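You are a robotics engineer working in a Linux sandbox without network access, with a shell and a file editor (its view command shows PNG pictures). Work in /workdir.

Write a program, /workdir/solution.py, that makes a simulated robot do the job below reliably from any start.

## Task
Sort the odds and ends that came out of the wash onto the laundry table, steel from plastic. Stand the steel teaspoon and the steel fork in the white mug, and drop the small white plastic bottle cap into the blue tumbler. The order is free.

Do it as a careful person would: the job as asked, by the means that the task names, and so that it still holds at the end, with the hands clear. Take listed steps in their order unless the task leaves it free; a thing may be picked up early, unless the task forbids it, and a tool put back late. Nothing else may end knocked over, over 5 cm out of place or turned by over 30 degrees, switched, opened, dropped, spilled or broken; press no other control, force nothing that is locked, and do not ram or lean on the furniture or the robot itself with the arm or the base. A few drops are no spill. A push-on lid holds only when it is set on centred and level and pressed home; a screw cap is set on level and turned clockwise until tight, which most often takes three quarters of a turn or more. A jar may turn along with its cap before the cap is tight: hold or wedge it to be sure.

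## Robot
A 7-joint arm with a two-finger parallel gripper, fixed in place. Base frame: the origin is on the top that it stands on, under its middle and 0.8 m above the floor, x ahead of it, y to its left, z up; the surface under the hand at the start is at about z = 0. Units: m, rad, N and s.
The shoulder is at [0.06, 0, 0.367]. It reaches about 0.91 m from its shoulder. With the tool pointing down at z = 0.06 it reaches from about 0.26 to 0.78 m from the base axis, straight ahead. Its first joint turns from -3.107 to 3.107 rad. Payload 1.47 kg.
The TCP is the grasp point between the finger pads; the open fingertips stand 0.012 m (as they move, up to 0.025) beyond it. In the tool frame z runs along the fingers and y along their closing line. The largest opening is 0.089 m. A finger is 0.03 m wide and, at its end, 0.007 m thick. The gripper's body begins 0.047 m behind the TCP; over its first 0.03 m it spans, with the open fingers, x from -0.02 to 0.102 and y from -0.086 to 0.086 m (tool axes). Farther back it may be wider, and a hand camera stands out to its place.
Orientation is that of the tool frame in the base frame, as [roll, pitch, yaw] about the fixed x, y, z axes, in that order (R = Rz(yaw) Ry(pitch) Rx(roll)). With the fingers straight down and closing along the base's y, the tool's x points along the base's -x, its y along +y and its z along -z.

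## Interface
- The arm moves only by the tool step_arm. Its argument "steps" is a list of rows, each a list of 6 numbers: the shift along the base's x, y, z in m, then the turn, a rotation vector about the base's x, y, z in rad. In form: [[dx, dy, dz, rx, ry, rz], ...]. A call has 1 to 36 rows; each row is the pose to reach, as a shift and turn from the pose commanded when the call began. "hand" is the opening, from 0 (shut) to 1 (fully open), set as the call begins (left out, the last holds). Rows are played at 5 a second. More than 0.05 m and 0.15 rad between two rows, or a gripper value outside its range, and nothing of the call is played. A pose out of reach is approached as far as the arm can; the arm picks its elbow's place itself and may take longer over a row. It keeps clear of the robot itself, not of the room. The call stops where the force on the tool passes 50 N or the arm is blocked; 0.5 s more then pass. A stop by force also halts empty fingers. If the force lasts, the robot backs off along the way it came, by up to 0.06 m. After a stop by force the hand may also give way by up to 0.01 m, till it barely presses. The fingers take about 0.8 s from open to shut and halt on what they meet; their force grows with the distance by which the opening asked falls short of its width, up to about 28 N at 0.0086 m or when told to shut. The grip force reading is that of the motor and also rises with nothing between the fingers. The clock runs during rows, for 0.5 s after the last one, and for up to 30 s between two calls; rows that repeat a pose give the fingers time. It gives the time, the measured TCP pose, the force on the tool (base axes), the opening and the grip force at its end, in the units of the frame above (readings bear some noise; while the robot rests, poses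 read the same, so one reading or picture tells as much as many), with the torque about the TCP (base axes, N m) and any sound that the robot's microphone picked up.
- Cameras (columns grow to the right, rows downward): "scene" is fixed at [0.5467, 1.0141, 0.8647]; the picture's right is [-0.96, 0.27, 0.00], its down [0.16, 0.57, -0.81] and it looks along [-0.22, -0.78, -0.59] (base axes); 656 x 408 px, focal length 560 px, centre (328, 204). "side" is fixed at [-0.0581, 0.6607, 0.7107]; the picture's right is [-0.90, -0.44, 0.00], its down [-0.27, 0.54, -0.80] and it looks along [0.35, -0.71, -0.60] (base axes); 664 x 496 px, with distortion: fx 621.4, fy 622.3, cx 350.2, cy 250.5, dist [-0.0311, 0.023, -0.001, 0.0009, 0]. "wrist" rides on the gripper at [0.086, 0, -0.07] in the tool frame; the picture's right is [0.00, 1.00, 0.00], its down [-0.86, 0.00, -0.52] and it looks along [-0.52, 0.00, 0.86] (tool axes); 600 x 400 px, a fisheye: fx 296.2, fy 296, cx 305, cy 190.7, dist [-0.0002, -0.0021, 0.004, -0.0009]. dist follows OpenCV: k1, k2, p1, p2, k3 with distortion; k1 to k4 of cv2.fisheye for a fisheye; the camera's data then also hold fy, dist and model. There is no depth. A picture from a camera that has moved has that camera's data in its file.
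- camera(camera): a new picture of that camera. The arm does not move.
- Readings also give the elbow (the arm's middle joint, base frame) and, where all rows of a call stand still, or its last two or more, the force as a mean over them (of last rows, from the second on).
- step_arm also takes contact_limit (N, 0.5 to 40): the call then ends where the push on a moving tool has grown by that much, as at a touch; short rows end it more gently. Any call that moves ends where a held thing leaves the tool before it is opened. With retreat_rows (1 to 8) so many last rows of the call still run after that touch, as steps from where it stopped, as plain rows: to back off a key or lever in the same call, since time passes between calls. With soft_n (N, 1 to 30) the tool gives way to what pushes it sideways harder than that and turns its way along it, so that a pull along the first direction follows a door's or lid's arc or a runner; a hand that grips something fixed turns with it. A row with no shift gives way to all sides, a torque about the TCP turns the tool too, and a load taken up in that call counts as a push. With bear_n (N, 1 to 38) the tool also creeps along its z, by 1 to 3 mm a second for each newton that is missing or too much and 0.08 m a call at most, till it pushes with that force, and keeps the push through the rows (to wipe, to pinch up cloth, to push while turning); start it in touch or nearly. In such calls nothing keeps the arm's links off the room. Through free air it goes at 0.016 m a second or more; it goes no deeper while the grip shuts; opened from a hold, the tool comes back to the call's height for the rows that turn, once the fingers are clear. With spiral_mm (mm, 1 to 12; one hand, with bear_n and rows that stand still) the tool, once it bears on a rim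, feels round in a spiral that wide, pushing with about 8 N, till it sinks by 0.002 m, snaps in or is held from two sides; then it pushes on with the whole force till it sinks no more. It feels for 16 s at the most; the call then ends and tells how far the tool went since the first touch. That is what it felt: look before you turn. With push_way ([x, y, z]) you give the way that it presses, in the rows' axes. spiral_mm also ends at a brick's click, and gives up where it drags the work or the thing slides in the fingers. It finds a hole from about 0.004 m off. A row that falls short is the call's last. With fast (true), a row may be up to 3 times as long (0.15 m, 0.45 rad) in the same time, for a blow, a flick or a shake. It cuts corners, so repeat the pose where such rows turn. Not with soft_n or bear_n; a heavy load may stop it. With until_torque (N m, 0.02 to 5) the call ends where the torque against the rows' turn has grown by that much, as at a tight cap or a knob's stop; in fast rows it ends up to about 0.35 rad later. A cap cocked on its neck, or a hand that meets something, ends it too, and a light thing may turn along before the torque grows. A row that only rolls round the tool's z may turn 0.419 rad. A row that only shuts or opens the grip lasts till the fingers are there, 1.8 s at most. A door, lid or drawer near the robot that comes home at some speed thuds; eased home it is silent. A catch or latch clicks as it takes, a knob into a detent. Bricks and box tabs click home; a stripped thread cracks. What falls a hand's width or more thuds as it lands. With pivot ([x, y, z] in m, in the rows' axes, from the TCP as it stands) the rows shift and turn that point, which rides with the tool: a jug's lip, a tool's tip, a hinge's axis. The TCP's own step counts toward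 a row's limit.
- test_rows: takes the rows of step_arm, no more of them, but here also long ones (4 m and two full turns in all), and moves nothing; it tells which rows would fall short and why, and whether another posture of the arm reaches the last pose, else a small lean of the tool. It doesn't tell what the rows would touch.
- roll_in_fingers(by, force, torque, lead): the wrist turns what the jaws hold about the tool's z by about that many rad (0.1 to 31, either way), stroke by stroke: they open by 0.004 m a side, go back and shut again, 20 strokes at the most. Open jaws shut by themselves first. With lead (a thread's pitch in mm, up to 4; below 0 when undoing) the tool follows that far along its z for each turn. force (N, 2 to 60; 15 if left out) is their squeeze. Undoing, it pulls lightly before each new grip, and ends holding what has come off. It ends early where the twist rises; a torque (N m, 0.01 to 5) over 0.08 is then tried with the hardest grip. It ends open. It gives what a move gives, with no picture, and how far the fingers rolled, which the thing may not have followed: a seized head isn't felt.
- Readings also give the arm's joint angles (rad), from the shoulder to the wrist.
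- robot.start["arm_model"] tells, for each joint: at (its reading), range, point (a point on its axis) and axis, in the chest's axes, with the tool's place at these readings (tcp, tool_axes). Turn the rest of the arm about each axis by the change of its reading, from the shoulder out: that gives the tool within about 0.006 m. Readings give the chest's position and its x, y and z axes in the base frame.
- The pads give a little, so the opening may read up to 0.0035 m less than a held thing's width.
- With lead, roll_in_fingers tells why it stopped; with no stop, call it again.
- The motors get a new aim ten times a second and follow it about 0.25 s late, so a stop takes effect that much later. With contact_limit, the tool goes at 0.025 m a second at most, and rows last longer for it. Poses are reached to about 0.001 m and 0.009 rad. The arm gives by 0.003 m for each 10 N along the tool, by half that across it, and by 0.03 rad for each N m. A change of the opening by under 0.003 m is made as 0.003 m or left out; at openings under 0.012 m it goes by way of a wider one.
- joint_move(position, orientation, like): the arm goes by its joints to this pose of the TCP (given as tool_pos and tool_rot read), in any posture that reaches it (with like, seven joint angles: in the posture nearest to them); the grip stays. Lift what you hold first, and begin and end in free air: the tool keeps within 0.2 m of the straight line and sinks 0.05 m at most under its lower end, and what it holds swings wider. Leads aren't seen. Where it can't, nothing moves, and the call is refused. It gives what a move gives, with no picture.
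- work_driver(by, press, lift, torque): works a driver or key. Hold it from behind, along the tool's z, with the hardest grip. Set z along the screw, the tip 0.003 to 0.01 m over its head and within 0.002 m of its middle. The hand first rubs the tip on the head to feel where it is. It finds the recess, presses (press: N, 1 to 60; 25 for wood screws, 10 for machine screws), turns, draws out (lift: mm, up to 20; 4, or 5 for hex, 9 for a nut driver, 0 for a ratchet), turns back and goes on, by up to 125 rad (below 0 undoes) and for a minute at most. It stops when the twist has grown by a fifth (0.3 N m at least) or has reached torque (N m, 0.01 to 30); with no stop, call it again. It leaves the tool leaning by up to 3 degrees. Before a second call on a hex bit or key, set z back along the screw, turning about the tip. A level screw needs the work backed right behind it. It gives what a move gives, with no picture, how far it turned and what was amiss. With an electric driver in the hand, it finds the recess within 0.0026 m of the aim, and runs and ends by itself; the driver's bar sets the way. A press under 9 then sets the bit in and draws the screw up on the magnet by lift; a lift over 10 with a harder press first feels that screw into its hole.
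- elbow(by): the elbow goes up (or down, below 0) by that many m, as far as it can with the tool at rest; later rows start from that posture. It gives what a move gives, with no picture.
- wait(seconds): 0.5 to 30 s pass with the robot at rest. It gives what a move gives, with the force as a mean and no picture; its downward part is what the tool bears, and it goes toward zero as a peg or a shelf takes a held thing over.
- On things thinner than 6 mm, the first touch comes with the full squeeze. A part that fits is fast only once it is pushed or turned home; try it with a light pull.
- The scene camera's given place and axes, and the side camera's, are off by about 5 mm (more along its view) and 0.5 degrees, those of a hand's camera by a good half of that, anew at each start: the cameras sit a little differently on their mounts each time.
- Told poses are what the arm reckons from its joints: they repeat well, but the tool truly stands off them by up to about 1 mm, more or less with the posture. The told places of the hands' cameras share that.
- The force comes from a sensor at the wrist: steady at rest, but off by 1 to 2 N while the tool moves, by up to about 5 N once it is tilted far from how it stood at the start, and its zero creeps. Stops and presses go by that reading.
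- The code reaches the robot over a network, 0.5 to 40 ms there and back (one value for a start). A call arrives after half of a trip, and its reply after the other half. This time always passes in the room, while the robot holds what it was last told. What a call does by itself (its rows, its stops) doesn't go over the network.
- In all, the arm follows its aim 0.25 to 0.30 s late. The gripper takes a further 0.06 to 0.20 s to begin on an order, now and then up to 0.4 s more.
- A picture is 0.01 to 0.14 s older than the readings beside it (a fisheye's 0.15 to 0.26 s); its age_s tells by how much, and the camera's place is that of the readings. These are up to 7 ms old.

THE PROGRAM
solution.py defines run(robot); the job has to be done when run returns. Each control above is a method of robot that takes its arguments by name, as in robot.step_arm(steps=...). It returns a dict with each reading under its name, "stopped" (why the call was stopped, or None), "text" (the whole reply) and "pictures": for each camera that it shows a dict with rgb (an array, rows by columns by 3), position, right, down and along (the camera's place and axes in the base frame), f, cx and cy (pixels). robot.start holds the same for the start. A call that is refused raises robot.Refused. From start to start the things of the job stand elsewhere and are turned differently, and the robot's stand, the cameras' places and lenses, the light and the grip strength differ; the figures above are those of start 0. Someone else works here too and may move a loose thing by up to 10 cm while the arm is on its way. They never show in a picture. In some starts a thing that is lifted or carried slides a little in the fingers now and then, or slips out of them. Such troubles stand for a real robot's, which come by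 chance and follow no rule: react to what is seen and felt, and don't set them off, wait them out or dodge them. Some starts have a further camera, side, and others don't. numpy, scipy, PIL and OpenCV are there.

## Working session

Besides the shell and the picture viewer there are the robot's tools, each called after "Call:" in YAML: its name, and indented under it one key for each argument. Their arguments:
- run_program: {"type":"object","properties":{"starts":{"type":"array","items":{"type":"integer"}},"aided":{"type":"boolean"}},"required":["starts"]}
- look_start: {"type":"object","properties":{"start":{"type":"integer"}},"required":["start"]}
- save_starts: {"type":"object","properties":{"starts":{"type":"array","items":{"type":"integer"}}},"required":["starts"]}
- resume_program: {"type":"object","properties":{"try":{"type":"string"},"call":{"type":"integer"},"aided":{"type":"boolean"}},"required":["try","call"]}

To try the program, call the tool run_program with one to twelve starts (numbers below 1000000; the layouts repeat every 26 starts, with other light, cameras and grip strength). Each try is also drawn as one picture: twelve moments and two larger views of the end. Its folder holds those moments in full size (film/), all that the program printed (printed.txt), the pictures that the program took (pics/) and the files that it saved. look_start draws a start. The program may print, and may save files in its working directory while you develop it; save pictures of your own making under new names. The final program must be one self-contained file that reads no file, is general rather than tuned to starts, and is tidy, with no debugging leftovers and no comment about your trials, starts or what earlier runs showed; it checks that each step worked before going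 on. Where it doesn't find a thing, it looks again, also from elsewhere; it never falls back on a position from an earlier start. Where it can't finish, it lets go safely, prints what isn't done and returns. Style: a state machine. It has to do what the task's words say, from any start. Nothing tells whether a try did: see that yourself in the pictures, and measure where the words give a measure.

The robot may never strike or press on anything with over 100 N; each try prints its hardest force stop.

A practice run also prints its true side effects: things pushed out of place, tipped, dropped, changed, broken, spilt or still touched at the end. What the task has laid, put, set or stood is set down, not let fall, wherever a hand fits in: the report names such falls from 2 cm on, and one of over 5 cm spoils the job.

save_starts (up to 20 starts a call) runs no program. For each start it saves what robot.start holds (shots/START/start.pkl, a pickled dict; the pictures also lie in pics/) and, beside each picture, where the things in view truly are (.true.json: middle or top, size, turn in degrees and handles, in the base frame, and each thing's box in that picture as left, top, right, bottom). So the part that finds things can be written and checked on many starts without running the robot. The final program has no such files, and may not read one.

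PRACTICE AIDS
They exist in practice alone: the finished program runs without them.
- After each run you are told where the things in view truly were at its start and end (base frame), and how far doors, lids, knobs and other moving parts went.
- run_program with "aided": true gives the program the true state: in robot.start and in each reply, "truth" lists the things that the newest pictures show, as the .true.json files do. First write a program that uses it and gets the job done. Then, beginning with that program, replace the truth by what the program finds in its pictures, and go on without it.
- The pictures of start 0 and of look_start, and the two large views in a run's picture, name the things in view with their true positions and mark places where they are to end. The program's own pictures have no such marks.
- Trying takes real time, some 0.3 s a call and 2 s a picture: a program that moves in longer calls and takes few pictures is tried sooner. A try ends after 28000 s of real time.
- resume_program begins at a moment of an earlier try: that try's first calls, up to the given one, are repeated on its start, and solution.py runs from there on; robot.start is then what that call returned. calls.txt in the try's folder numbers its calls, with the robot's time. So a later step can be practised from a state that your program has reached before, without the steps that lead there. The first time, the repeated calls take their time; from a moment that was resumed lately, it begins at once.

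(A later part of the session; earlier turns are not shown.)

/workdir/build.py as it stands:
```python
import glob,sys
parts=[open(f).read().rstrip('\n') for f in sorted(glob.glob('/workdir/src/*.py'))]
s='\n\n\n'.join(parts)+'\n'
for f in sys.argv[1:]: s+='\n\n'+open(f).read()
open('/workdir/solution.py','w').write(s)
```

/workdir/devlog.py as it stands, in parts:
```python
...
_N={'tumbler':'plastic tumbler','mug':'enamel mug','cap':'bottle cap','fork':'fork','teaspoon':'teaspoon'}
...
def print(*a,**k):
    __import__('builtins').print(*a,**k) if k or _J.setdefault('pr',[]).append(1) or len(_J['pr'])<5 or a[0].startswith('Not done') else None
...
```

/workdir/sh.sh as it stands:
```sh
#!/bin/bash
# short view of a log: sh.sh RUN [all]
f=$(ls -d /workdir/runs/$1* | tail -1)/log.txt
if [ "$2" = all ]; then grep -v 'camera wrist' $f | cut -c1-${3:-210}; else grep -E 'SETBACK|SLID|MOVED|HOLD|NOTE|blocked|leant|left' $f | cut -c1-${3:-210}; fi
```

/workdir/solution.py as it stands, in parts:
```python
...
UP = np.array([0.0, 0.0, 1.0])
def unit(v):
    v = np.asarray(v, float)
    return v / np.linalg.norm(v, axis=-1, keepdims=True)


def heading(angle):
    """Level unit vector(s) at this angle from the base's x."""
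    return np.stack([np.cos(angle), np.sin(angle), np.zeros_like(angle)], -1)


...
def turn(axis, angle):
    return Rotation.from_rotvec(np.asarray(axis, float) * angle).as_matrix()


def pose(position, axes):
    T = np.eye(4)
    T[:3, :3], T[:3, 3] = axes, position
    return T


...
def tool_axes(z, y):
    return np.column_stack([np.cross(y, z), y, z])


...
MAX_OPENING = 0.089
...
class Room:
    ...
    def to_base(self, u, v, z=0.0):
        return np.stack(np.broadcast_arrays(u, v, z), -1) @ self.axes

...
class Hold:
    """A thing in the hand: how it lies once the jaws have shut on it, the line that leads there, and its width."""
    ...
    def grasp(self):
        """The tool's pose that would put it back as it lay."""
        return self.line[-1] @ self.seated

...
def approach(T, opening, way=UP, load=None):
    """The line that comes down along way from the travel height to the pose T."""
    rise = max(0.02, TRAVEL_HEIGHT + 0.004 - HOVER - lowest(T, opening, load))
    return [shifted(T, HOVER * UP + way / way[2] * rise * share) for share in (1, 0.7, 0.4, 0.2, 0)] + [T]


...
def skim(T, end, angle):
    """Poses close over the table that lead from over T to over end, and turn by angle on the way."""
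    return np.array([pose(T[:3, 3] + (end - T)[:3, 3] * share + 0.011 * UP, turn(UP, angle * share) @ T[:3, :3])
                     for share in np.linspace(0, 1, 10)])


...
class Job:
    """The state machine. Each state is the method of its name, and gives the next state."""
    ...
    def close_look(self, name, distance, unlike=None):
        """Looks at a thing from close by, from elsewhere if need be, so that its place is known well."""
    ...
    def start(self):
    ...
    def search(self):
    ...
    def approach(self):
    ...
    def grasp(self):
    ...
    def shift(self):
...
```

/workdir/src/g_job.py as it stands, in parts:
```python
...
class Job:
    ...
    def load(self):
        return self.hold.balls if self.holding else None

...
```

View /workdir/runs/058_start2005/film.png

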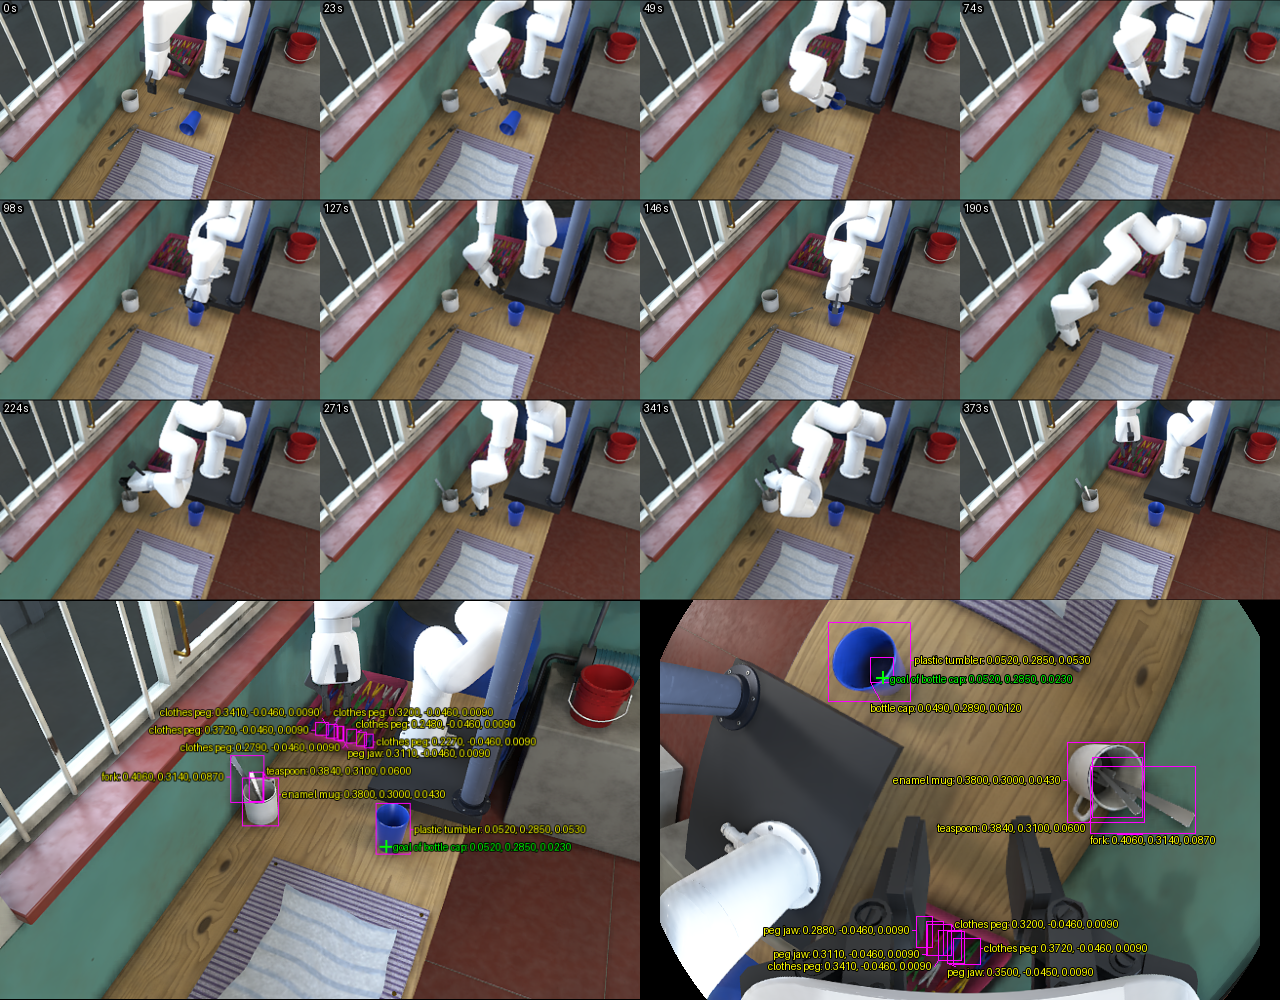

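```bash
cd /workdir; ./sh.sh 058 all | head -90; cat shots/3/*/*scene*.true.json 2>/dev/null | head -80; ls shots/3 shots/3/*
```

```text
STATE start None [-0s]
   OBS *tumb 0.88 e=5 d=5.4 | *mug 0.96 e=7 [0.3743 0.3166] | *cap 0.90 e=10 d=6.3 | *fork 0.80 e=7 d=7.4 dy=1 | *teas 0.91 e=7 d=6.3 dy=-1 2.6s [0. 0. 0. 0. 0. 0.] wall 0.440 0.2 tray 0.011 0.188
   OBS tumb 0.88 e=5 d=5.4 | mug 0.96 e=7 [0.3743 0.3166] | cap 0.90 e=10 d=6.3 | fork 0.80 e=7 d=7.4 dy=1 | teas 0.91 e=7 d=6.3 dy=-1 0.0s [0. 0. 0. 0. 0. 0.] wall 0.440 0.2 tray 0.011 0.188
   OBS tumb 0.88 e=5 d=5.4 | mug 0.96 e=7 [0.3743 0.3166] | cap 0.90 e=10 d=6.3 | fork 0.80 e=7 d=7.4 dy=1 | teas 0.91 e=7 d=6.3 dy=-1 0.0s [0. 0. 0. 0. 0. 0.] wall 0.440 0.2 tray 0.011 0.188
  1 joint_move  cl= t=5.5 p=[0.1614 0.4201 0.3656] f=[-0.2  0.3  0.2] m=[-0.05 -0.02 -0.01] w=0.0889 g=0.1 dq=0.09  
  2 joint_move  cl= t=7.6 p=[0.1664 0.3504 0.3202] f=[0.1 0.4 0. ] m=[-0.06  0.03 -0.02] w=0.0889 g=0.2 dq=0.04  
  3 joint_move  cl= t=9.7 p=[0.165  0.2811 0.2631] f=[0.2 0.8 0. ] m=[-0.13  0.04 -0.05] w=0.0889 g=0.0 dq=0.06  
   OBS *tumb 0.88 e=4 d=1.0 | mug 0.96 e=7 d=1.5 ears16 | *cap 1.00 e=5 d=3.1 | *fork 0.83 e=6 d=3.2 dy=1 | *teas 0.90 e=4 d=0.1 dy=1 0.8s [ 0.2  3.3  1.1 -4.3  0.1 -0.8] wall 0.448 0.2 tray 0.008 0.193
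  6 joint_move  cl= t=13.7 p=[0.2031 0.2472 0.2553] f=[-0.2  0.2  0.4] m=[-0.03  0.   -0.02] w=0.0889 g=0.0 dq=0.03  
  7 joint_move  cl= t=15.6 p=[0.2289 0.2156 0.2516] f=[-0.1 -0.1 -0.1] m=[ 0.   -0.01  0.  ] w=0.0889 g=0.0 dq=0.01  
  8 joint_move  cl= t=17.5 p=[0.2495 0.1925 0.2538] f=[ 0.  -0.2 -0.2] m=[ 0.03 -0.01  0.  ] w=0.0889 g=0.1 dq=0.00  
  9 joint_move  cl= t=19.4 p=[0.2746 0.1743 0.2635] f=[-0.4  0.4  0. ] m=[-0.05 -0.06  0.03] w=0.0889 g=0.1 dq=0.01  
   OBS tumb 0.88 e=4 d=2.5 | *mug 0.85 e=4 d=2.1 ears11 | *cap 0.97 e=4 d=0.7 | *fork 0.79 e=7 d=1.9 dy=1 | *teas 0.86 e=4 d=1.7 dy=1 0.7s [-1.3  2.8  6.6 -3.5  0.1  0.3] wall 0.446 0.2 tray 0.013 0.192
STATE choose None [42s]
STATE search cap [42s]
STATE aim cap [42s]
  12 joint_move  cl= t=23.3 p=[0.1074 0.3443 0.2256] f=[0.1 0.1 0.1] m=[ 0.   -0.01  0.  ] w=0.0889 g=0.1 dq=0.00  
   OBS *tumb 0.88 e=3 d=1.7 | mug 0.85 e=4 d=2.2 ears11 | cap 0.97 e=4 d=0.5 | fork 0.79 e=7 d=2.2 dy=1 | *teas 0.90 e=4 d=1.5 dy=-0 0.8s [-1.2  3.5  6.3 -2.2  0.1 -0.6] wall 0.446 0.2 tray 0.012 0.192
STATE approach tumbler [50s]
  15 step_arm 1.0 cl= t=25.9 p=[0.1078 0.3437 0.2255] f=[-0.2 -0.1  0.2] m=[ 0.03 -0.05  0.01] w=0.0889 g=0.2   
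  16 joint_move  cl= t=28.1 p=[0.0916 0.3391 0.1945] f=[0.1 0.  0.2] m=[ 0.01 -0.01 -0.01] w=0.0889 g=0.1 dq=0.05  
  17 joint_move  cl= t=29.8 p=[0.0758 0.3343 0.1648] f=[-0.3  0.4  0.1] m=[-0.04 -0.05  0.01] w=0.0889 g=0.0 dq=0.05  
  18 joint_move  cl= t=31.6 p=[0.0608 0.3269 0.1358] f=[0.1 0.9 0.2] m=[-0.1   0.01 -0.03] w=0.0889 g=0.1 dq=0.01  
   OBS *tumb 0.88 e=3 d=1.0 | mug 0.85 e=4 d=2.6 ears11 | *cap 0.97 e=4 d=0.3 | fork 0.79 e=7 d=2.1 dy=1 | *teas 0.85 e=5 d=1.4 dy=-2 1.0s [-0.7  2.   5.  -6.3 -0.8  0.2] wall 0.446 0.0 tray 0.013 0.193
STATE grasp tumbler [65s]
  21 step_arm  cl=3.5 t=38.1 p=[0.0603 0.3259 0.0444] f=[0.2 0.5 0.2] m=[-0.05  0.02 -0.03] w=0.0889 g=0.1   
  22 step_arm  cl=2.5 t=39.3 p=[0.0605 0.3261 0.0429] f=[0.  0.1 0.9] m=[ 0.02  0.   -0.04] w=0.0889 g=0.1  TOUCH 
  23 step_arm 0.7142857142857143 cl= t=41.3 p=[0.0605 0.3261 0.0431] f=[-0.1  0.4  0.1] m=[-0.06 -0.01 -0.02] w=0.0697 g=20.3   
  24 step_arm  cl= t=43.7 p=[0.0601 0.3266 0.1357] f=[ 0.2  0.3 -0.6] m=[-0.06  0.02 -0.04] w=0.0697 g=20.1    off=[ 2.8 -1.1  6.1] SLID
STATE set_down tumbler [86s]
   ROUTE careful 3 dq=3.0 0.2s
  25 joint_move  cl= t=45.5 p=[0.069  0.3175 0.1464] f=[ 0.1  0.5 -0.4] m=[-0.05  0.   -0.02] w=0.0697 g=19.7 dq=0.04   off=[ 2.8 -1.1  6.5]
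  26 joint_move  cl= t=46.7 p=[0.0756 0.3091 0.1586] f=[ 0.1  0.5 -0.5] m=[-0.06  0.01 -0.01] w=0.0697 g=19.9 dq=0.03   off=[ 3.5 -1.6  5.8]
  27 joint_move  cl= t=47.9 p=[0.0832 0.3005 0.1719] f=[ 0.4  0.5 -0.4] m=[-0.05  0.03 -0.04] w=0.0697 g=19.8 dq=0.02   off=[ 3.1 -1.2  6.2]
  28 joint_move  cl= t=49.2 p=[0.0734 0.3047 0.1765] f=[-0.1  0.7 -0.2] m=[-0.04 -0.04  0.02] w=0.0697 g=19.8 dq=0.05   off=[ 3.2 -2.1  6. ]
  29 joint_move  cl= t=50.4 p=[0.0632 0.3095 0.1833] f=[-0.1  0.8 -0.2] m=[-0.07 -0.03  0.04] w=0.0697 g=20.7 dq=0.03   off=[ 2.7 -1.6  5.6]
  30 joint_move  cl= t=51.7 p=[0.0534 0.3165 0.1952] f=[-0.1  0.8 -0.5] m=[-0.06 -0.02  0.04] w=0.0697 g=20.6 dq=0.00   off=[ 3.4 -2.7  5.8]
  31 joint_move  cl= t=52.9 p=[0.0591 0.2934 0.1834] f=[-0.3  1.2 -0.4] m=[-0.08 -0.03  0.09] w=0.0697 g=20.1 dq=0.01   off=[ 3.3 -1.6  6.2]
  32 step_arm  cl=3.5 t=58.1 p=[0.0584 0.293  0.0782] f=[-0.1  0.8 -0.4] m=[-0.05 -0.02  0.03] w=0.0697 g=20.0    off=[ 3.2 -2.1  5.5]
  33 step_arm  cl=2.5 t=60.9 p=[0.0582 0.2936 0.064 ] f=[0.2 0.8 0.3] m=[-0.07  0.01  0.03] w=0.0697 g=20.0  TOUCH  off=[ 3.8 -1.6  6.1]
  34 step_arm 1.0 cl= t=62.1 p=[0.059  0.294  0.0643] f=[ 0.   0.9 -0.1] m=[-0.06 -0.02  0.03] w=0.0889 g=0.0    off=[ 3.7 -2.   6.5]
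  36 step_arm  cl= t=65.9 p=[0.0585 0.2928 0.1834] f=[ 0.2  0.8 -0.2] m=[-0.07  0.01  0.01] w=0.0889 g=0.1   
STATE choose tumbler [136s]
STATE search cap [136s]
  37 joint_move  cl= t=67.8 p=[0.1915 0.242  0.2134] f=[-0.8  0.3 -0.1] m=[-0.01 -0.11  0.04] w=0.0889 g=0.0 dq=0.02  
   OBS mug 0.85 e=4 d=2.5 ears11 | *cap 1.00 e=4 d=0.5 | *fork 0.88 e=9 d=2.0 dy=0 | teas 0.85 e=5 d=1.3 dy=-2 | *tumb 0.98 e=3 d=2.9 2.3s [-0.7  1.9  5.1 -6.6 -1.2  0.6] wall 0.446 0.0 tray 0.013 0.193
STATE aim cap [145s]
  40 joint_move  cl= t=73.0 p=[0.1003 0.3129 0.2455] f=[-0.3  0.   0.1] m=[ 0.01 -0.07  0.02] w=0.0889 g=0.1 dq=0.03  
   OBS mug 0.85 e=4 d=2.5 ears11 | cap 1.00 e=4 d=0.6 | fork 0.88 e=9 d=2.0 dy=0 | *teas 0.92 e=5 d=1.3 dy=-0 | *tumb 1.00 e=3 d=2.0 1.0s [-0.5  2.1  5.3 -6.  -1.3  0.3] wall 0.446 0.0 tray 0.013 0.193
   NOTE floor 0.37
STATE approach tumbler [156s]
  43 step_arm 1.0 cl= t=75.8 p=[0.1006 0.3128 0.2455] f=[-0.1  0.3  0.3] m=[-0.02 -0.05  0.02] w=0.0889 g=0.1   
  44 joint_move  cl= t=78.7 p=[0.0544 0.2845 0.1307] f=[ 0.   0.2 -0.2] m=[-0.02 -0.01 -0.01] w=0.0889 g=0.0 dq=0.08  
   OBS *mug 0.85 e=4 d=2.4 ears11 | cap 1.00 e=4 d=0.6 | fork 0.88 e=9 d=2.0 dy=0 | *teas 0.92 e=5 d=1.2 dy=-0 | *tumb 0.74 e=2 d=2.3 1.0s [-0.7  2.1  5.5 -5.7 -0.7  0.4] wall 0.446 0.0 tray 0.013 0.193
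STATE grasp tumbler [167s]
  47 step_arm  cl=3.5 t=82.8 p=[0.0536 0.2851 0.1   ] f=[ 0.   0.1 -0.2] m=[-0.02  0.    0.  ] w=0.0889 g=0.1   
  48 step_arm  cl=2.5 t=84.4 p=[0.0536 0.2849 0.0927] f=[ 0.4 -0.1  0.2] m=[0.   0.05 0.01] w=0.0889 g=0.1   
  49 step_arm 0.7752808988764044 cl= t=85.6 p=[0.0538 0.2848 0.0931] f=[-0.1 -0.1  0.6] m=[-0.01  0.01  0.  ] w=0.0741 g=17.4   
STATE shift tumbler [177s]
  50 step_arm  cl= t=86.4 p=[0.0536 0.284  0.1035] f=[ 0.1  0.3 -0.2] m=[-0.04  0.02  0.  ] w=0.0741 g=17.4    off=[ 0.5 -1.6  0. ]
  51 step_arm  cl=6 t=92.6 p=[0.0543 0.2854 0.1047] f=[-0.1  0.3 -0.4] m=[-0.04 -0.03  0.  ] w=0.0741 g=17.1    off=[-0.5 -1.2  0.2]
  52 step_arm  cl=2.5 t=94.8 p=[0.0534 0.2855 0.093 ] f=[0.  0.  0.1] m=[ 0.02 -0.01  0.  ] w=0.0741 g=17.6  TOUCH  off=[-0.7 -1.3 -0.5]
  53 step_arm 1.0 cl= t=95.7 p=[0.0534 0.2855 0.093 ] f=[0.1 0.  0.3] m=[-0.01  0.02  0.  ] w=0.0889 g=0.1    off=[-1.7 -1.2 -0.5]
  55 step_arm  cl= t=98.2 p=[0.0541 0.2843 0.1309] f=[-0.1  0.4  0.3] m=[-0.06 -0.01 -0.01] w=0.0889 g=0.0   
STATE choose tumbler [202s]
STATE search cap [202s]
  56 joint_move  cl= t=100.1 p=[0.0622 0.2994 0.178 ] f=[-0.2 -0.1 -0.3] m=[ 0.   -0.03  0.  ] w=0.0889 g=0.0 dq=0.05  
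  57 joint_move  cl= t=101.8 p=[0.0856 0.3013 0.2371] f=[0.1 0.2 0. ] m=[-0.03  0.02 -0.03] w=0.0889 g=0.0 dq=0.06  
   OBS mug 0.85 e=4 d=2.4 ears11 | *cap 1.00 e=5 d=0.7 | fork 0.88 e=9 d=2.0 dy=0 | teas 0.92 e=5 d=1.2 dy=-0 | *tumb 0.98 e=3 d=0.7 1.1s [-0.7  2.1  5.5 -5.7 -0.7  0.4] wall 0.446 0.0 tray 0.013 0.193
STATE aim cap [212s]
  60 joint_move  cl= t=105.3 p=[0.0277 0.301  0.2513] f=[-0.1  0.6 -0.1] m=[-0.09 -0.01 -0.04] w=0.0889 g=0.0 dq=0.06  
   OBS mug 0.85 e=4 d=2.4 ears11 | *cap 0.97 e=5 d=0.7 | fork 0.88 e=9 d=2.0 dy=0 | teas 0.92 e=5 d=1.2 dy=-0 | *tumb 1.00 e=3 d=0.3 1.2s [-0.7  2.1  5.5 -5.7 -0.7  0.4] wall 0.446 0.0 tray 0.013 0.193
   NOTE floor 0.34
STATE inspect cap [220s]
  63 joint_move  cl= t=109.7 p=[0.18   0.1696 0.1608] f=[-0.1  0.1 -0.1] m=[-0.02 -0.01 -0.01] w=0.0889 g=0.1 dq=0.03  
   OBS mug 0.85 e=4 d=2.5 ears11 | *cap 0.97 e=3 d=0.8 | fork 0.88 e=9 d=2.1 dy=0 | *teas 0.87 e=4 d=1.6 dy=1 | tumb 1.00 e=3 d=0.4 1.1s [-0.7  2.3  5.8 -5.  -0.6 -0.3] wall 0.446 0.2 tray 0.012 0.193
STATE approach cap [228s]
  66 step_arm 0.6067415730337079 cl= t=113.3 p=[0.1798 0.1695 0.1609] f=[0.  0.  0.2] m=[ 0.01  0.   -0.02] w=0.0541 g=0.1   
  67 joint_move  cl= t=116.2 p=[0.1862 0.1463 0.1541] f=[0.  0.  0.1] m=[ 0.02 -0.01 -0.01] w=0.0541 g=0.0 dq=0.01  
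  68 joint_move  cl= t=118.0 p=[0.1907 0.1254 0.1493] f=[-0.3  0.2 -0.1] m=[-0.03 -0.04  0.03] w=0.0541 g=0.1 dq=0.05  
  69 joint_move  cl= t=119.5 p=[0.1909 0.1186 0.1439] f=[-0.4  0.  -0.3] m=[ 0.   -0.04  0.02] w=0.0541 g=0.2 dq=0.09  
   OBS mug 0.85 e=4 d=2.4 ears11 | *cap 1.00 e=2 d=0.6 | fork 0.88 e=9 d=1.9 dy=0 | teas 0.87 e=4 d=1.5 dy=1 | *tumb 1.00 e=3 d=0.2 1.3s [-0.8  1.7  5.7 -6.5 -0.5  0.8] wall 0.446 0.0 tray 0.013 0.193
STATE grasp cap [246s]
  72 step_arm  cl=3.5 t=127.0 p=[0.1911 0.1185 0.0391] f=[-0.3  0.2  0.4] m=[ 0.   -0.09  0.04] w=0.0541 g=0.0   
  73 step_arm  cl=2.5 t=128.6 p=[0.1901 0.118  0.0317] f=[-0.2  0.2  0.3] m=[-0.01 -0.06  0.04] w=0.0541 g=0.1   
  74 step_arm 0.31460674157303375 cl= t=130.3 p=[0.19   0.1181 0.0317] f=[-0.7  0.1  0.2] m=[ 0.   -0.1   0.04] w=0.0341 g=20.1   
  75 step_arm  cl= t=132.9 p=[0.1904 0.1185 0.1447] f=[-0.4  0.5 -0.1] m=[-0.04 -0.06  0.06] w=0.0341 g=20.4    off=[ 0.5  0.7 -0.4]
STATE carry cap [268s]
   ROUTE careful 2 dq=1.0 0.1s
  76 joint_move  cl= t=135.4 p=[0.2016 0.2812 0.2004] f=[-0.3 -0.3  0. ] m=[ 0.06 -0.05  0.  ] w=0.0341 g=20.5 dq=0.04   off=[0.8 0.5 0.1]
{"time_s": 0.0, "things": [{"name": "teaspoon", "centre": [0.225, 0.286, 0.002], "size": [0.13, 0.025, 0.005], "yaw": 49.0, "tilt": 0, "foot_top_z": [0.0, 0.005], "handles": [[0.208, 0.266, 0.002]], "box": [235, 238, 304, 251]}, {"name": "fork", "centre": [0.328, 0.494, 0.002], "size": [0.185, 0.024, 0.004], "yaw": -107.0, "tilt": 0, "foot_top_z": [0.0, 0.004], "handles": [[0.338, 0.53, 0.002]], "box": [92, 252, 195, 300]}, {"name": "bottle cap", "centre": [0.18, 0.115, 0.008], "size": [0.034, 0.034, 0.016], "yaw": -172.0, "tilt": 0, "foot_top_z": [0.0, 0.016], "box": [342, 197, 355, 208]}, {"name": "plastic tumbler", "centre": [0.059, 0.315, 0.032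], "size": [0.074, 0.075, 0.105], "yaw": 172.0, "tilt": 86, "foot_top_z": [-0.023, 0.086], "box": [279, 274, 352, 340]}, {"name": "enamel mug", "centre": [0.38, 0.3, 0.043], "size": [0.11, 0.081, 0.085], "yaw": -92.0, "tilt": 0, "foot_top_z": [0.0, 0.085], "box": [178, 162, 235, 221]}, {"name": "pillowcase", "centre": [0.088, 0.653, 0.009], "corners": [[-0.038, 0.506, 0.011], [0.229, 0.49, 0.009], [0.232, 0.788, 0.015], [-0.034, 0.805, 0.009]], "top_z": 0.015, "own_corners": [[0.229, 0.49, 0.009], [0.232, 0.788, 0.015], [-0.034, 0.805, 0.009], [-0.038, 0.506, 0.011]], "lies_open": 1.0, "box": [53, 309, 240, 408]}]}shots/3/start.pkl

shots/3:
pics
start.pkl

shots/3/pics:
000_scene.json
000_scene.png
000_scene.true.json
000_side.json
000_side.png
000_side.true.json
000_wrist.json
000_wrist.png
000_wrist.true.json
```

Call:
look_start:
  start: 3

```text
time: 0.0
tool_pos: [0.2146, 0.4546, 0.3574]
tool_rot: [-3.142, 0.0, 3.141]
contact_force: [0.0, 0.0, 0.0]
moment: [0.0, 0.0, 0.0]
grip_width: 0.0888
grasp_force: 0.0
joint angles: [1.143, 0.016, 0.099, 1.936, -0.002, 1.19, -1.899]
elbow: [0.0791, 0.0538, 0.659]
chest position: [0.0, -0.0001, 0.3669]
chest axes: [[1.0, 0.0004, 0.0], [-0.0004, 1.0, 0.0], [0.0, 0.0, 1.0]]
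pictures: runs/059_start3/pics/000_scene.png, runs/059_start3/pics/000_wrist.png, runs/059_start3/pics/000_side.png
```

```bash
cd /workdir && ls runs | tr '\n' ' '; echo; ls runs/058_start2005; cat idle.py; cat probe2.py; cat devlog.py; sed -n 195,232p src/e_plans.py
```

```text
006_start0 007_start0 008_start0 009_start1 010_start1 011_start1 012_start1 013_start1 014_start1 015_start1 016_start1 017_start0 017_start2 017_start3 017_start4 017_start5 017_start6 017_start7 017_start8 018_start0 018_start1 019_start2 019_start3 019_start4 019_start5 019_start6 019_start7 020_start10 020_start11 020_start12 020_start13 020_start31 020_start8 020_start9 021_start1 021_start3 022_start5 023_start5 024_start5 025_start14 025_start15 025_start16 025_start17 025_start18 025_start19 026_start20 026_start21 026_start22 026_start23 026_start24 026_start25 027_start23 028_start23 029_start20 030_start21 030_start23 030_start24 030_start25 031_start23 032_start23 033_start23 034_start23 035_start23 036_start23 037_start0 037_start16 037_start9 038_start16 038_start9 039_start2002 039_start2004 039_start2006 039_start2007 039_start2008 039_start2009 039_start2010 039_start2012 040_start2008 041_start2008 042_start2008 043_start2003 043_start2011 043_start2013 043_start2014 043_start2015 043_start2016 043_start2017 043_start2018 044_start2014 044_start2017 045_start2014 045_start2017 046_start2019 046_start2020 046_start2023 046_start2026 047_start2020 047_start2021 047_start2022 047_start2024 047_start2025 047_start2027 048_start2005 048_start2028 048_start2029 048_start2030 048_start2032 048_start2033 049_start2032 050_start2032 051_start2032 052_start3000 052_start3001 052_start3002 052_start3003 052_start3004 052_start3005 053_start3005 054_start2032 055_start3005 055_start3006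 055_start3007 055_start3008 055_start3009 055_start3010 056_start3011 056_start3012 056_start3013 056_start3014 056_start3015 056_start3016 057_start2005 058_start2005 059_start3 
calls.txt
film
film.png
log.txt
look_005.pkl
look_011.pkl
look_014.pkl
look_020.pkl
look_039.pkl
look_042.pkl
look_046.pkl
look_059.pkl
look_062.pkl
look_065.pkl
look_071.pkl
look_079.pkl
look_081.pkl
look_083.pkl
look_087.pkl
look_089.pkl
look_091.pkl
look_098.pkl
look_101.pkl
look_104.pkl
look_109.pkl
look_117.pkl
look_128.pkl
look_130.pkl
look_132.pkl
look_136.pkl
look_138.pkl
look_140.pkl
look_146.pkl
look_150.pkl
look_153.pkl
look_158.pkl
look_165.pkl
look_175.pkl
look_178.pkl
look_181.pkl
look_187.pkl
look_193.pkl
look_203.pkl
look_205.pkl
look_207.pkl
look_211.pkl
look_213.pkl
look_215.pkl
look_221.pkl
look_226.pkl
look_228.pkl
pics
printed.txt
solution.py
def run(robot):
    robot.wait(seconds=3)
def run(robot):
    job=Job(robot); job.placed=set(LIFTED); job.start_pictures={}
    for c in ('scene','side','wrist'):
        try: job.start_pictures[c]=job.body.picture(c)
        except Setback: pass
    job.run()
LIFTED=('cap','fork')
MAX_TRIES=4
# development logging (never part of the final program)
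import time as _t, pickle as _p, traceback as _tb
np.set_printoptions(precision=4,suppress=True,linewidth=200)
_N={'tumbler':'plastic tumbler','mug':'enamel mug','cap':'bottle cap','fork':'fork','teaspoon':'teaspoon'}
_L=open('log.txt','w'); _J={'n':0,'pic':0,'truth':{}}
def _log(*a):
    if _L.tell()>2e6: raise SystemExit("log too long")
    print(*a,file=_L,flush=True)
_call=Body.call
def _c(self,control,**k):
    try: r=_call(self,control,**k)
    except Setback as e:
        _log('   REFUSED',control,'q',self.q,'->',np.array(k.get('like',0)),np.array(k.get('position',0))); raise
    _J['n']+=1; R=self.reading; job=_J.get('job')
    tr={n:t for t in R.get('truth',[]) for n,m in _N.items() if t['name']==m}
    for n,t in tr.items():
        o=_J['truth'].get(n)
        if o and np.linalg.norm(np.subtract(o['centre'],t['centre']))>0.004 and not(job and job.holding and job.name==n): _log('   MOVED',n,o['centre'],'->',t['centre'],t['yaw'],t['tilt'])
    _J['truth'].update(tr)
    if control!='wait':
        extra=''
        if job and job.holding and job.name in tr:
            t=tr[job.name]; c=apply(np.linalg.inv(self.tool),np.array(t['centre'])); off=((c-job.hold.spine.mean(0))*1000).round(1); extra=f" off={off}"
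            if np.linalg.norm(off-_J.get('off',off*0))>4: extra+=' SLID'; _J['off']=off
        elif job and not job.holding: _J.pop('off',0)
        odd=[x for x in R if x not in _J.setdefault('keys',set(R)) and x not in('mean force','taken') and not x.startswith(('joints allow','stopped'))]
        for x in odd: extra+=f' {x}: {R.pop(x)}'
        _log(f"  {_J['n']} {control} {k.get('camera','')}{k.get('hand','')} cl={k.get('contact_limit','')} t={R['time']:.1f} p={np.array(R['tool_pos'])} f={np.array(R['contact_force'])} m={np.array(R['moment'])} w={R['grip_width']} g={R['grasp_force']}",
             ('dq=%.2f'%np.abs(self.q-k['like']).max()) if 'like' in k else '',('LEFT' if 'left the tool' in r else 'TOUCH' if 'as much as was asked' in r else r[:90]) if r else '',extra)
    return r
Body.call=_c
_obs=Eyes.observe
def _o(self,view,ignore=()):
    t0=_t.time(); seen=_obs(self,view,ignore); out=[]
    for n,t in self.room.things.items():
        tr=_J['truth'].get(n); e=''
        if tr:
            c=np.array(tr['centre'])[:2]
            if n=='mug': c=c-0.0147*heading(np.radians(tr['yaw']))[:2]; e=f" ears{len(t.ears)}{'' if any(np.cos(w-np.radians(tr['yaw']))>0.98 for w in t.ears) else 'MISS'}"
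            e=f" d={np.linalg.norm(c-t.at)*1000:.1f}"+e
            if isinstance(t,Utensil): e+=f" dy={(np.degrees(t.yaw)-tr['yaw']+180)%360-180:.0f}"
        out.append(f"{'*' if n in seen else ''}{n[:4]} {t.score:.2f} e={t.error*1000:.0f}{e}"+('' if tr else f' {np.array(t.at)}'))
    r=self.room
    _log('   OBS',' | '.join(out),f'{_t.time()-t0:.1f}s',(self.offset*1000).round(1),f'wall {r.wall:.3f} {np.degrees(r.angle):.1f}','' if r.tray is None else f'tray {r.tray[1,0]:.3f} {r.tray[0,1]:.3f}'); return seen
Eyes.observe=_o
_look=Job.look
def _lk(self,camera='wrist'):
    v=_look(self,camera); r=self.room
    _p.dump(dict(picture=self.body.reading['pictures'][camera],balls=self.body.balls(self.hold.cover if self.holding else None),offset=self.eyes.offset,
        room=r.__dict__|{'things':{n:{k:x for k,x in t.__dict__.items() if k!='sightings'} for n,t in r.things.items()},'standing':{n:(t.foot,t.top) for n,t in r.standing.items()}},truth=dict(_J['truth']),state=_J.get('state'),name=self.name,tool=self.body.tool,q=self.body.q,
        spine=self.hold.spine if self.holding else None,placed=set(self.placed),camera=camera),open(f"look_{_J['n']:03d}.pkl",'wb'))
    return v
Job.look=_lk
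_fs=fit_standing
_lt=lies_there
def lies_there(*a):
    v=_lt(*a); _log('   NOTE lies',v); return v
def fit_standing(edges,shape,alone):
    v,s,o=_fs(edges,shape,alone); tr=_J['truth'].get('fork' if shape.tines else 'teaspoon'); d=s.top-s.foot
    _log(f"   NOTE standing {'fork' if shape.tines else 'spoon'} {v:.2f} lean {np.degrees(np.arccos(unit(d)[2])):.0f}", f"true lean {90-tr['tilt']} z {tr['centre'][2]} d={((s.top+s.foot)/2+edges.mug.grip_spot-tr['centre'])*1000}" if tr else ''); return v,s,o
_fc=floor_contrast
def floor_contrast(*a):
    v=_fc(*a); _log(f'   NOTE floor {v:.2f}'); return v
_rt=Planner.route
def _r(self,a,b,opening,load=None,landing=None,rounds=60):
    t0=_t.time(); r=_rt(self,a,b,opening,load,landing,rounds)
    if load is not None or r is None: _log('   ROUTE','careful' if landing else 'plain',None if r is None else len(r),f'dq={np.linalg.norm(a-b):.1f} {_t.time()-t0:.1f}s')
    return r
Planner.route=_r
def _wrap(name):
    f=getattr(Job,name)
    def g(self):
        _J['job']=self; _J['state']=name; _log('STATE',name,self.name,f"[{_t.time()-_J.setdefault('t0',_t.time()):.0f}s]")
        try: r=f(self)
        except Setback as e: _log('SETBACK',self.name,name,e); raise
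        except Exception: _log('SETBACK CRASH',_tb.format_exc()); raise
        if name=='approach' and self.hold:
            T=self.hold.line[-1]; u=self.hold.thing
            if isinstance(u,Utensil): a=heading(u.yaw); _log(f'   HOLD pitch {np.degrees(np.arcsin(T[:3,2]@a)):.0f}{"B" if T[:3,0]@a>0 else "A"} w={self.hold.width:.4f} shift={self.shifting} spine={self.hold.spine.ravel()}')
        return r
    setattr(Job,name,g)
for _s in State: _wrap(_s.name.lower())
def print(*a,**k):
    __import__('builtins').print(*a,**k) if k or _J.setdefault('pr',[]).append(1) or len(_J['pr'])<5 or a[0].startswith('Not done') else None
def run(robot):
    _J['truth'].update({n:t for t in robot.start.get('truth',[]) for n,m in _N.items() if t['name']==m})
    Job(robot).run()
        across = skim(hold.line[-1], end, wrapped(new.yaw - hold.thing.yaw))
        swept = apply(across, hold.in_tool(hold.thing.points()))
        gaps = np.minimum(room.gap(swept, (name,)), room.wood_gap(swept)).min(1)
        if (gaps >= np.minimum(gaps[0] + 0.002 * np.arange(10), 0.01) - 0.001).all():
            yield replace(hold, onward=[*across, end, *approach(end, PINCH_OPENING)[-2::-2]]), cost


def cap_holds(room, name, cap):
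    ways = np.radians(range(0, 360, 15)) if cap.lying is None else cap.lying + np.radians([0, 180, 10, -10, 170, 190])
    for way, degrees in product(ways, (0, 12, 24, 36, 48, 60, -12, -24, -36)):
        pitch = np.radians(degrees)
        T = pinch_pose(cap.at, way, pitch, False, 2 * cap.rim)
        T = shifted(T, 0.003 * UP + heading(way) * np.clip(-0.04 * pitch, -0.009, 0.009))
        yield from holds_at(T, cap, 2 * cap.rim, CAP_OPENING, 0.012 * abs(degrees), room, name)


def lying_holds(room, name, tumbler):
    """Holds across a lying tumbler, near its mouth, with the fingers pointing toward its foot."""
    foot, mouth = tumbler.axis_ends(np.array(tumbler.at), tumbler.lying)
    for degrees, flip, from_mouth in product((0, 15, 30, 45), (False, True), (0.032, 0.045)):
        R = pinch_pose((0, 0), tumbler.lying + np.pi, np.radians(degrees), flip, MAX_OPENING)[:3, :3]
        T = pose(mouth + unit(foot - mouth) * from_mouth - R @ (0, 0, 0.005), R)
        if np.linalg.norm(T[:3, 3] - 0.047 * R[:, 2] - (mouth + tumbler.rim * UP)) > 0.012:
            width = 2 * np.interp(from_mouth - FINGER_HALF_WIDTH, (0, tumbler.height), (tumbler.rim, tumbler.foot))
            yield from holds_at(T, tumbler, width, MAX_OPENING, 0.015 * (45 - degrees), room, name)


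def turning_holds(tumbler, angle):
    """Holds from above on a standing tumbler, with onward poses that turn it on the spot by all or half of angle."""
    for way, part in product(np.radians(np.arange(0, 360, 15)), (np.clip(angle, -3, 3), angle / 2)):
        T = pose(np.r_[tumbler.at, tumbler.height - 0.012], tool_axes(-UP, heading(way)))
        end = pose(T[:3, 3], turn(UP, part) @ T[:3, :3])
        onward = [*skim(T, end, part), end, *approach(end, MAX_OPENING)[-2::-2]]
        yield Hold(tumbler, approach(T, MAX_OPENING), 2 * tumbler.rim, onward), 2 * abs(angle - part)


def drags(room, name):
    """Lines that set the shut fingertips on a flat thing, draw it toward more room and rise again."""
```

View /workdir/runs/059_start3/pics/000_scene.png

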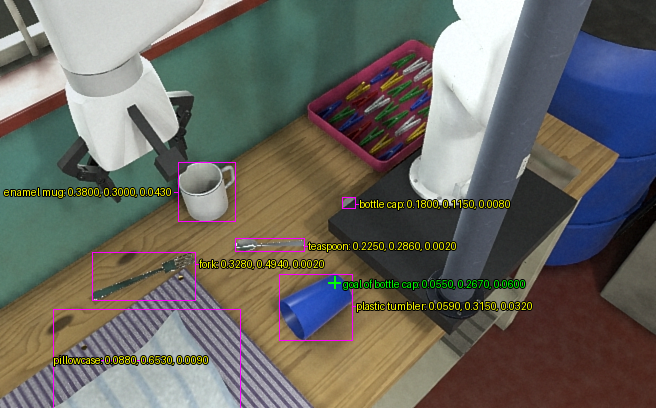

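```bash
cd /workdir && for r in 017_start3 019_start3 021_start3 048_start2005; do echo $r; grep -E 'MOVED tumbler|STATE set_down tumbler' runs/$r/log.txt | head -5; python - <<EOF
import glob,pickle
fs=sorted(glob.glob('/workdir/runs/$r/look_*.pkl'))
if fs:
    d=pickle.load(open(fs[-1],'rb')); print(d.get('truth',{}).get('tumbler'))
EOF
done; sed -n 60,135p src/e_plans.py; grep -n "def upright_on_table" -A22 src/e_plans.py; cat src/f_body.py
```

```text
017_start3
   MOVED tumbler [0.059, 0.315, 0.032] -> [0.065, 0.315, 0.032] 175.0 85
STATE set_down tumbler
{'name': 'plastic tumbler', 'centre': [0.058, 0.311, 0.053], 'size': [0.074, 0.075, 0.105], 'yaw': -66.0, 'tilt': 0, 'foot_top_z': [0.0, 0.105]}
019_start3
STATE set_down tumbler [71s]
{'name': 'plastic tumbler', 'centre': [0.054, 0.286, 0.053], 'size': [0.074, 0.075, 0.105], 'yaw': -79.0, 'tilt': 0, 'foot_top_z': [0.0, 0.105]}
021_start3
STATE set_down tumbler [71s]
{'name': 'plastic tumbler', 'centre': [0.059, 0.315, 0.032], 'size': [0.074, 0.075, 0.105], 'yaw': 172.0, 'tilt': 86, 'foot_top_z': [-0.023, 0.086]}
048_start2005
STATE set_down tumbler [96s]
{'name': 'plastic tumbler', 'centre': [0.054, 0.284, 0.053], 'size': [0.074, 0.075, 0.105], 'yaw': -58.0, 'tilt': 0, 'foot_top_z': [0.0, 0.105]}
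        return np.vstack([self.balls, np.c_[np.linspace(top, bottom + 1.6 * self.sag, 6), np.full(6, 0.006)]])

    @property
    def cover(self):
        """Balls that hide all of it from a camera."""
        return np.c_[np.linspace(*self.spine, 12), np.full(12, self.width / 2 + 0.004)]

    @property
    def shank(self):
        """Points on the part of a utensil that enters the mug: as it was taken, and as it may have sagged."""
        top, bottom = self.spine
        share = np.linspace(0, 0.1, 15)[:, None] / self.thing.length
        half = np.where(share < 0.3, 0.012, 0.004)
        points = np.array([bottom + (top - bottom) * share + side * half * ACROSS for side in (-1, -0.5, 0, 0.5, 1)])
        return np.array([points, points + self.sag * (1 - share)]).reshape(2, -1, 3)

    def pose_for(self, bottom_at, way, lean=0.0):
        """The tool's pose that has the thing's lower end at this place and leans it along way, off the wrist."""
        top, bottom = self.spine
        up, ahead = unit(top - bottom), heading(way)
        side = np.cross(UP, ahead) * np.sign(np.cross(up, UP)[1])
        R = tool_axes(UP * np.cos(lean) + ahead * np.sin(lean), side) @ tool_axes(up, ACROSS).T
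        return pose(bottom_at - R @ bottom, R)

    def shifted(self, by):
        thing = replace(self.thing, at=tuple(self.thing.at + by[:2]))
        line, onward = ([shifted(T, by) for T in poses] for poses in (self.line, self.onward))
        return replace(self, thing=thing, line=line, onward=onward)

    def laid_as(self, new):
        """The tool's pose that has the thing lying as new does."""
        R = turn(UP, new.yaw - self.thing.yaw if isinstance(new, Utensil) else 0.0)
        return pose(new.middle - R @ self.thing.middle, R) @ self.grasp

    def twist_at(self, T):
        """How far the thing has been turned about the vertical when the tool is at this pose."""
        return np.angle(complex(*T[:2, 1]) / complex(*self.grasp[:2, 1]))

    def set_down_at(self, T):
        """The thing as it lies, or stands, when the tool lets go of it at this pose."""
        top, bottom = apply(T, self.spine)
        moved = replace(self.thing, at=tuple((top + bottom)[:2] / 2), error=0.01, sightings=())
        if isinstance(moved, Utensil):
            return replace(moved, yaw=np.arctan2(*(bottom - top)[1::-1]))
        return replace(moved, lying=None)


def approach(T, opening, way=UP, load=None):
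    """The line that comes down along way from the travel height to the pose T."""
    rise = max(0.02, TRAVEL_HEIGHT + 0.004 - HOVER - lowest(T, opening, load))
    return [shifted(T, HOVER * UP + way / way[2] * rise * share) for share in (1, 0.7, 0.4, 0.2, 0)] + [T]


def pinch_pose(point, way, pitch, flip, opening):
    """The fingertips round this point on the table, pointing along way by pitch. flip: the camera is behind."""
    ahead = heading(way)
    R = tool_axes(ahead * np.sin(pitch) - UP * np.cos(pitch), heading(way + np.pi / 2) * (1 if flip else -1))
    corner = -FINGER_HALF_WIDTH * np.sign(R[2, 0]) if abs(pitch) > 0.05 else 0.0
    return pose(np.array([point[0], point[1], 0.0]) - R @ (corner, 0, finger_reach(opening)), R)


def holds_at(T, thing, width, opening, cost, room, name):
    """The holds, with their costs, that come to the pose T by a way along which the thing can also be lifted."""
    ways = [UP] if T[2, 2] < -0.98 else [UP, -T[:3, 2]]
    if stand_gap(thing.points() + 0.08 * UP).min() < 0.012:
        ways.append(UP + unit(T[:3, 3] * (1, 1, 0)))
    for extra, way in enumerate(ways):
        line = approach(T, opening, way)
        swept = thing.points() + np.array([p[:3, 3] - T[:3, 3] for p in line])[:, None]
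        gaps = room.gap(swept, (name,)).min(1)
        if gaps.min() >= min(gaps[-1], 0.006) - 0.001:
            yield Hold(thing, line, width), cost + 0.1 * extra


def utensil_holds(room, name, utensil, spots, skews, pitches):
    """Pinches across a utensil. With a skew the jaws turn it on the table as they shut."""
295:def upright_on_table(room, name, hold):
296-    """Lines that set the held tumbler on its foot, close to where its lower half lay."""
297-    load, tumbler = hold.balls, hold.thing
298-    middle = np.r_[tumbler.at - heading(tumbler.lying)[:2] * tumbler.height / 4, 0]
299-    ring = heading(tumbler.lying + np.arange(6) * np.pi / 3)
300-    for shift in np.vstack([np.zeros(3), 0.01 * ring, 0.03 * ring]):
301-        if room.on_table(middle + shift, tumbler.rim):
302-            for way in np.radians(np.arange(0, 360, 20)):
303-                yield approach(hold.pose_for(middle + shift, way), hold.width, UP, load), 70 * np.linalg.norm(shift)
304-
305-
306-def free_places(room, name, old):
307-    """The thing as it could lie on bare table, where the hand has room to take it again; each with its cost."""
308-    places, turns = [], np.radians(np.arange(-120, 121, 30)) if isinstance(old, Utensil) else (0.0,)
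309-    for at, angle in product(search_places(room, old.at, 0.3, 0.03), turns):
310-        new = old.moved(np.r_[at, 0.002], angle)
311-        points = new.points()
312-        border = room.wood_gap(points).min()
313-        if border > 0.025 and room.gap(np.vstack([points, points + 0.08 * UP]), (name,)).min() > 0.02:
314-            space = room.gap(new.grip_spot + np.outer((0.08, 0.12, 0.33), UP), (name,)).min()
315-            places.append((new, 30 * max(0, 0.13 - space) + 20 * max(0, 0.26 - np.linalg.norm(at - (0.06, 0)))
316-                           + 10 * max(0, 0.08 - border) + 3 * np.linalg.norm(new.middle - old.middle)
317-                           + 0.2 * abs(angle)))
# ---------------------------------------------------------------- moving

class Setback(Exception):
    """A step that did not go as planned."""


class Refusal(Setback):
    """A call that the robot did not carry out."""


class Body:
    """The robot's controls, with its newest readings."""

    def __init__(self, robot):
        self.robot, self.reading, self.arm = robot, robot.start, Arm(robot.start)

    @property
    def q(self):
        return np.array(self.reading["joint angles"])

    @property
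    def tool(self):
        return pose(self.reading["tool_pos"], Rotation.from_euler("xyz", self.reading["tool_rot"]).as_matrix())

    @property
    def width(self):
        return self.reading["grip_width"]

    @property
    def push(self):
        """The upward force on the tool."""
        return self.reading["contact_force"][2]

    def balls(self, load=None):
        """Balls that cover the arm, the hand and its load as they stand."""
        hand = hand_balls(self.width) if load is None else np.vstack([hand_balls(self.width), load])
        return np.vstack([np.c_[self.arm.link_balls(self.arm.frames(self.q))[0], LINK_BALLS[:, 4]],
                          np.c_[apply(self.tool, hand[:, :3]), hand[:, 3]]])

    def call(self, control, **arguments):
        """Works a control. Gives why it stopped short, or None."""
        try:
            self.reading = {**self.reading, **getattr(self.robot, control)(**arguments)}
        except self.robot.Refused as refusal:
            raise Refusal(f"{control} was refused: {refusal}") from None
        return self.reading["stopped"]

    def picture(self, camera):
        self.call("wait", seconds=0.5)
        self.call("camera", camera=camera)
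        return self.reading["pictures"][camera]

    def grip(self, opening):
        self.call("step_arm", steps=[[0.0] * 6], hand=min(1.0, opening / MAX_OPENING))

    def slide(self, goals, step=0.015, **options):
        """Straight through these tool poses, step metres a row. Gives why it stopped short, or None."""
        start = self.tool
        corners = [np.zeros(6)] + [np.r_[T[:3, 3] - start[:3, 3],
                                         Rotation.from_matrix(T[:3, :3] @ start[:3, :3].T).as_rotvec()] for T in goals]
        lengths = np.linalg.norm(np.diff(corners, axis=0) * (1, 1, 1, 0.3, 0.3, 0.3), axis=1)
        step = max(step, lengths.sum() / (36 - len(goals)))
        rows = [np.linspace(a, b, int(length / step) + 2)[1:] for a, b, length in zip(corners, corners[1:], lengths)]
        return self.call("step_arm", steps=np.vstack(rows).tolist(), **options)

    def move(self, goals, within=0.004, **options):
        """Like slide, for a move that has to arrive."""
        stopped = self.slide(goals, **options)
        if stopped or np.linalg.norm(self.tool[:3, 3] - goals[-1][:3, 3]) > within:
            raise Setback(f"the hand did not arrive: {stopped or 'out of reach'}")

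    def bear_down(self, free_push):
        """Lowers the hand in small steps till it rests lightly on what is under it."""
        for _ in range(14):
            stopped = self.call("step_arm", steps=[[0, 0, -0.0008, 0, 0, 0]] * 4)
            if stopped or self.push - free_push > 2.5:
                return
        raise Setback("the fingers did not find the table")

    def ease_off(self, free_push=-np.inf):
        """Raises the hand in small steps till it is just clear of the table, or bears no more than free_push."""
        clear = self.tool[2, 3] + 0.0007
        for _ in range(20):
            self.call("step_arm", steps=[[0, 0, 0.0003, 0, 0, 0]] * 3)
            if self.tool[2, 3] >= clear or self.push - free_push < 1:
                return
        raise Setback("the fingers did not come off the table")

    def close_in(self, opening, free_push):
        """Narrows the jaws of a tilted hand that rests on the table, and leaves their corners there without load.

        A corner that slides over the table under load digs in, and the fingers reach farther as they begin to shut."""
        self.ease_off()
        self.grip(opening)
        self.bear_down(free_push)
        self.ease_off(free_push)

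    def swing(self, goal, longest=1.2):
        """By the joints straight to this posture, in pieces; a piece that is refused is tried in shorter ones."""
        for q in np.linspace(self.q, goal, int(np.abs(goal - self.q).max() / longest) + 2)[1:]:
            T = self.arm.tool_pose(q)[0]
            try:
                stopped = self.call("joint_move", position=T[:3, 3].tolist(), like=q.tolist(),
                                    orientation=Rotation.from_matrix(T[:3, :3]).as_euler("xyz").tolist())
            except Refusal:
                stopped = self.swing(q, longest / 3) if longest > 0.2 else self.slide([T])
            if stopped or np.linalg.norm(self.tool[:3, 3] - T[:3, 3]) > 0.01:
                raise Setback(f"the arm did not arrive: {stopped or 'out of reach'}")
```

```bash
cd /workdir && cat > probe10.py <<'EOF'
def run(robot):
    _J['truth'].update({n:t for t in robot.start.get('truth',[]) for n,m in _N.items() if t['name']==m})
    job=Job(robot); job.start(); job.name='cap'; job.search(); job.close_look('tumbler',0.29); job.name='tumbler'
    first=abs(robot.start['tool_pos'][0]-0.3794)<0.002
    global turning_holds
    def turning_holds(tumbler, angle):
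        for way in np.radians(np.arange(0, 360, 15)):
            T = pose(np.r_[tumbler.at, tumbler.height - 0.012], tool_axes(-UP, heading(way)))
            part=1.5 if first else 0.0
            by=np.zeros(3) if first else 0.038*unit(job.room.to_base(0.27,job.room.wall-0.2)*(1,1,0)-np.r_[tumbler.at,0])
            end = pose(T[:3, 3]+by, turn(UP, part) @ T[:3, :3])
            yield Hold(tumbler, approach(T, MAX_OPENING), 2 * tumbler.rim, [*skim(T, end, part), end, *approach(end, MAX_OPENING)[-2::-2]]), 0
    print('turn' if first else 'shift',job.approach(),job.grasp(),job.shift())
    job.close_look('tumbler',0.29)
EOF
python build.py devlog.py probe10.py
```

```text
(no output)
```

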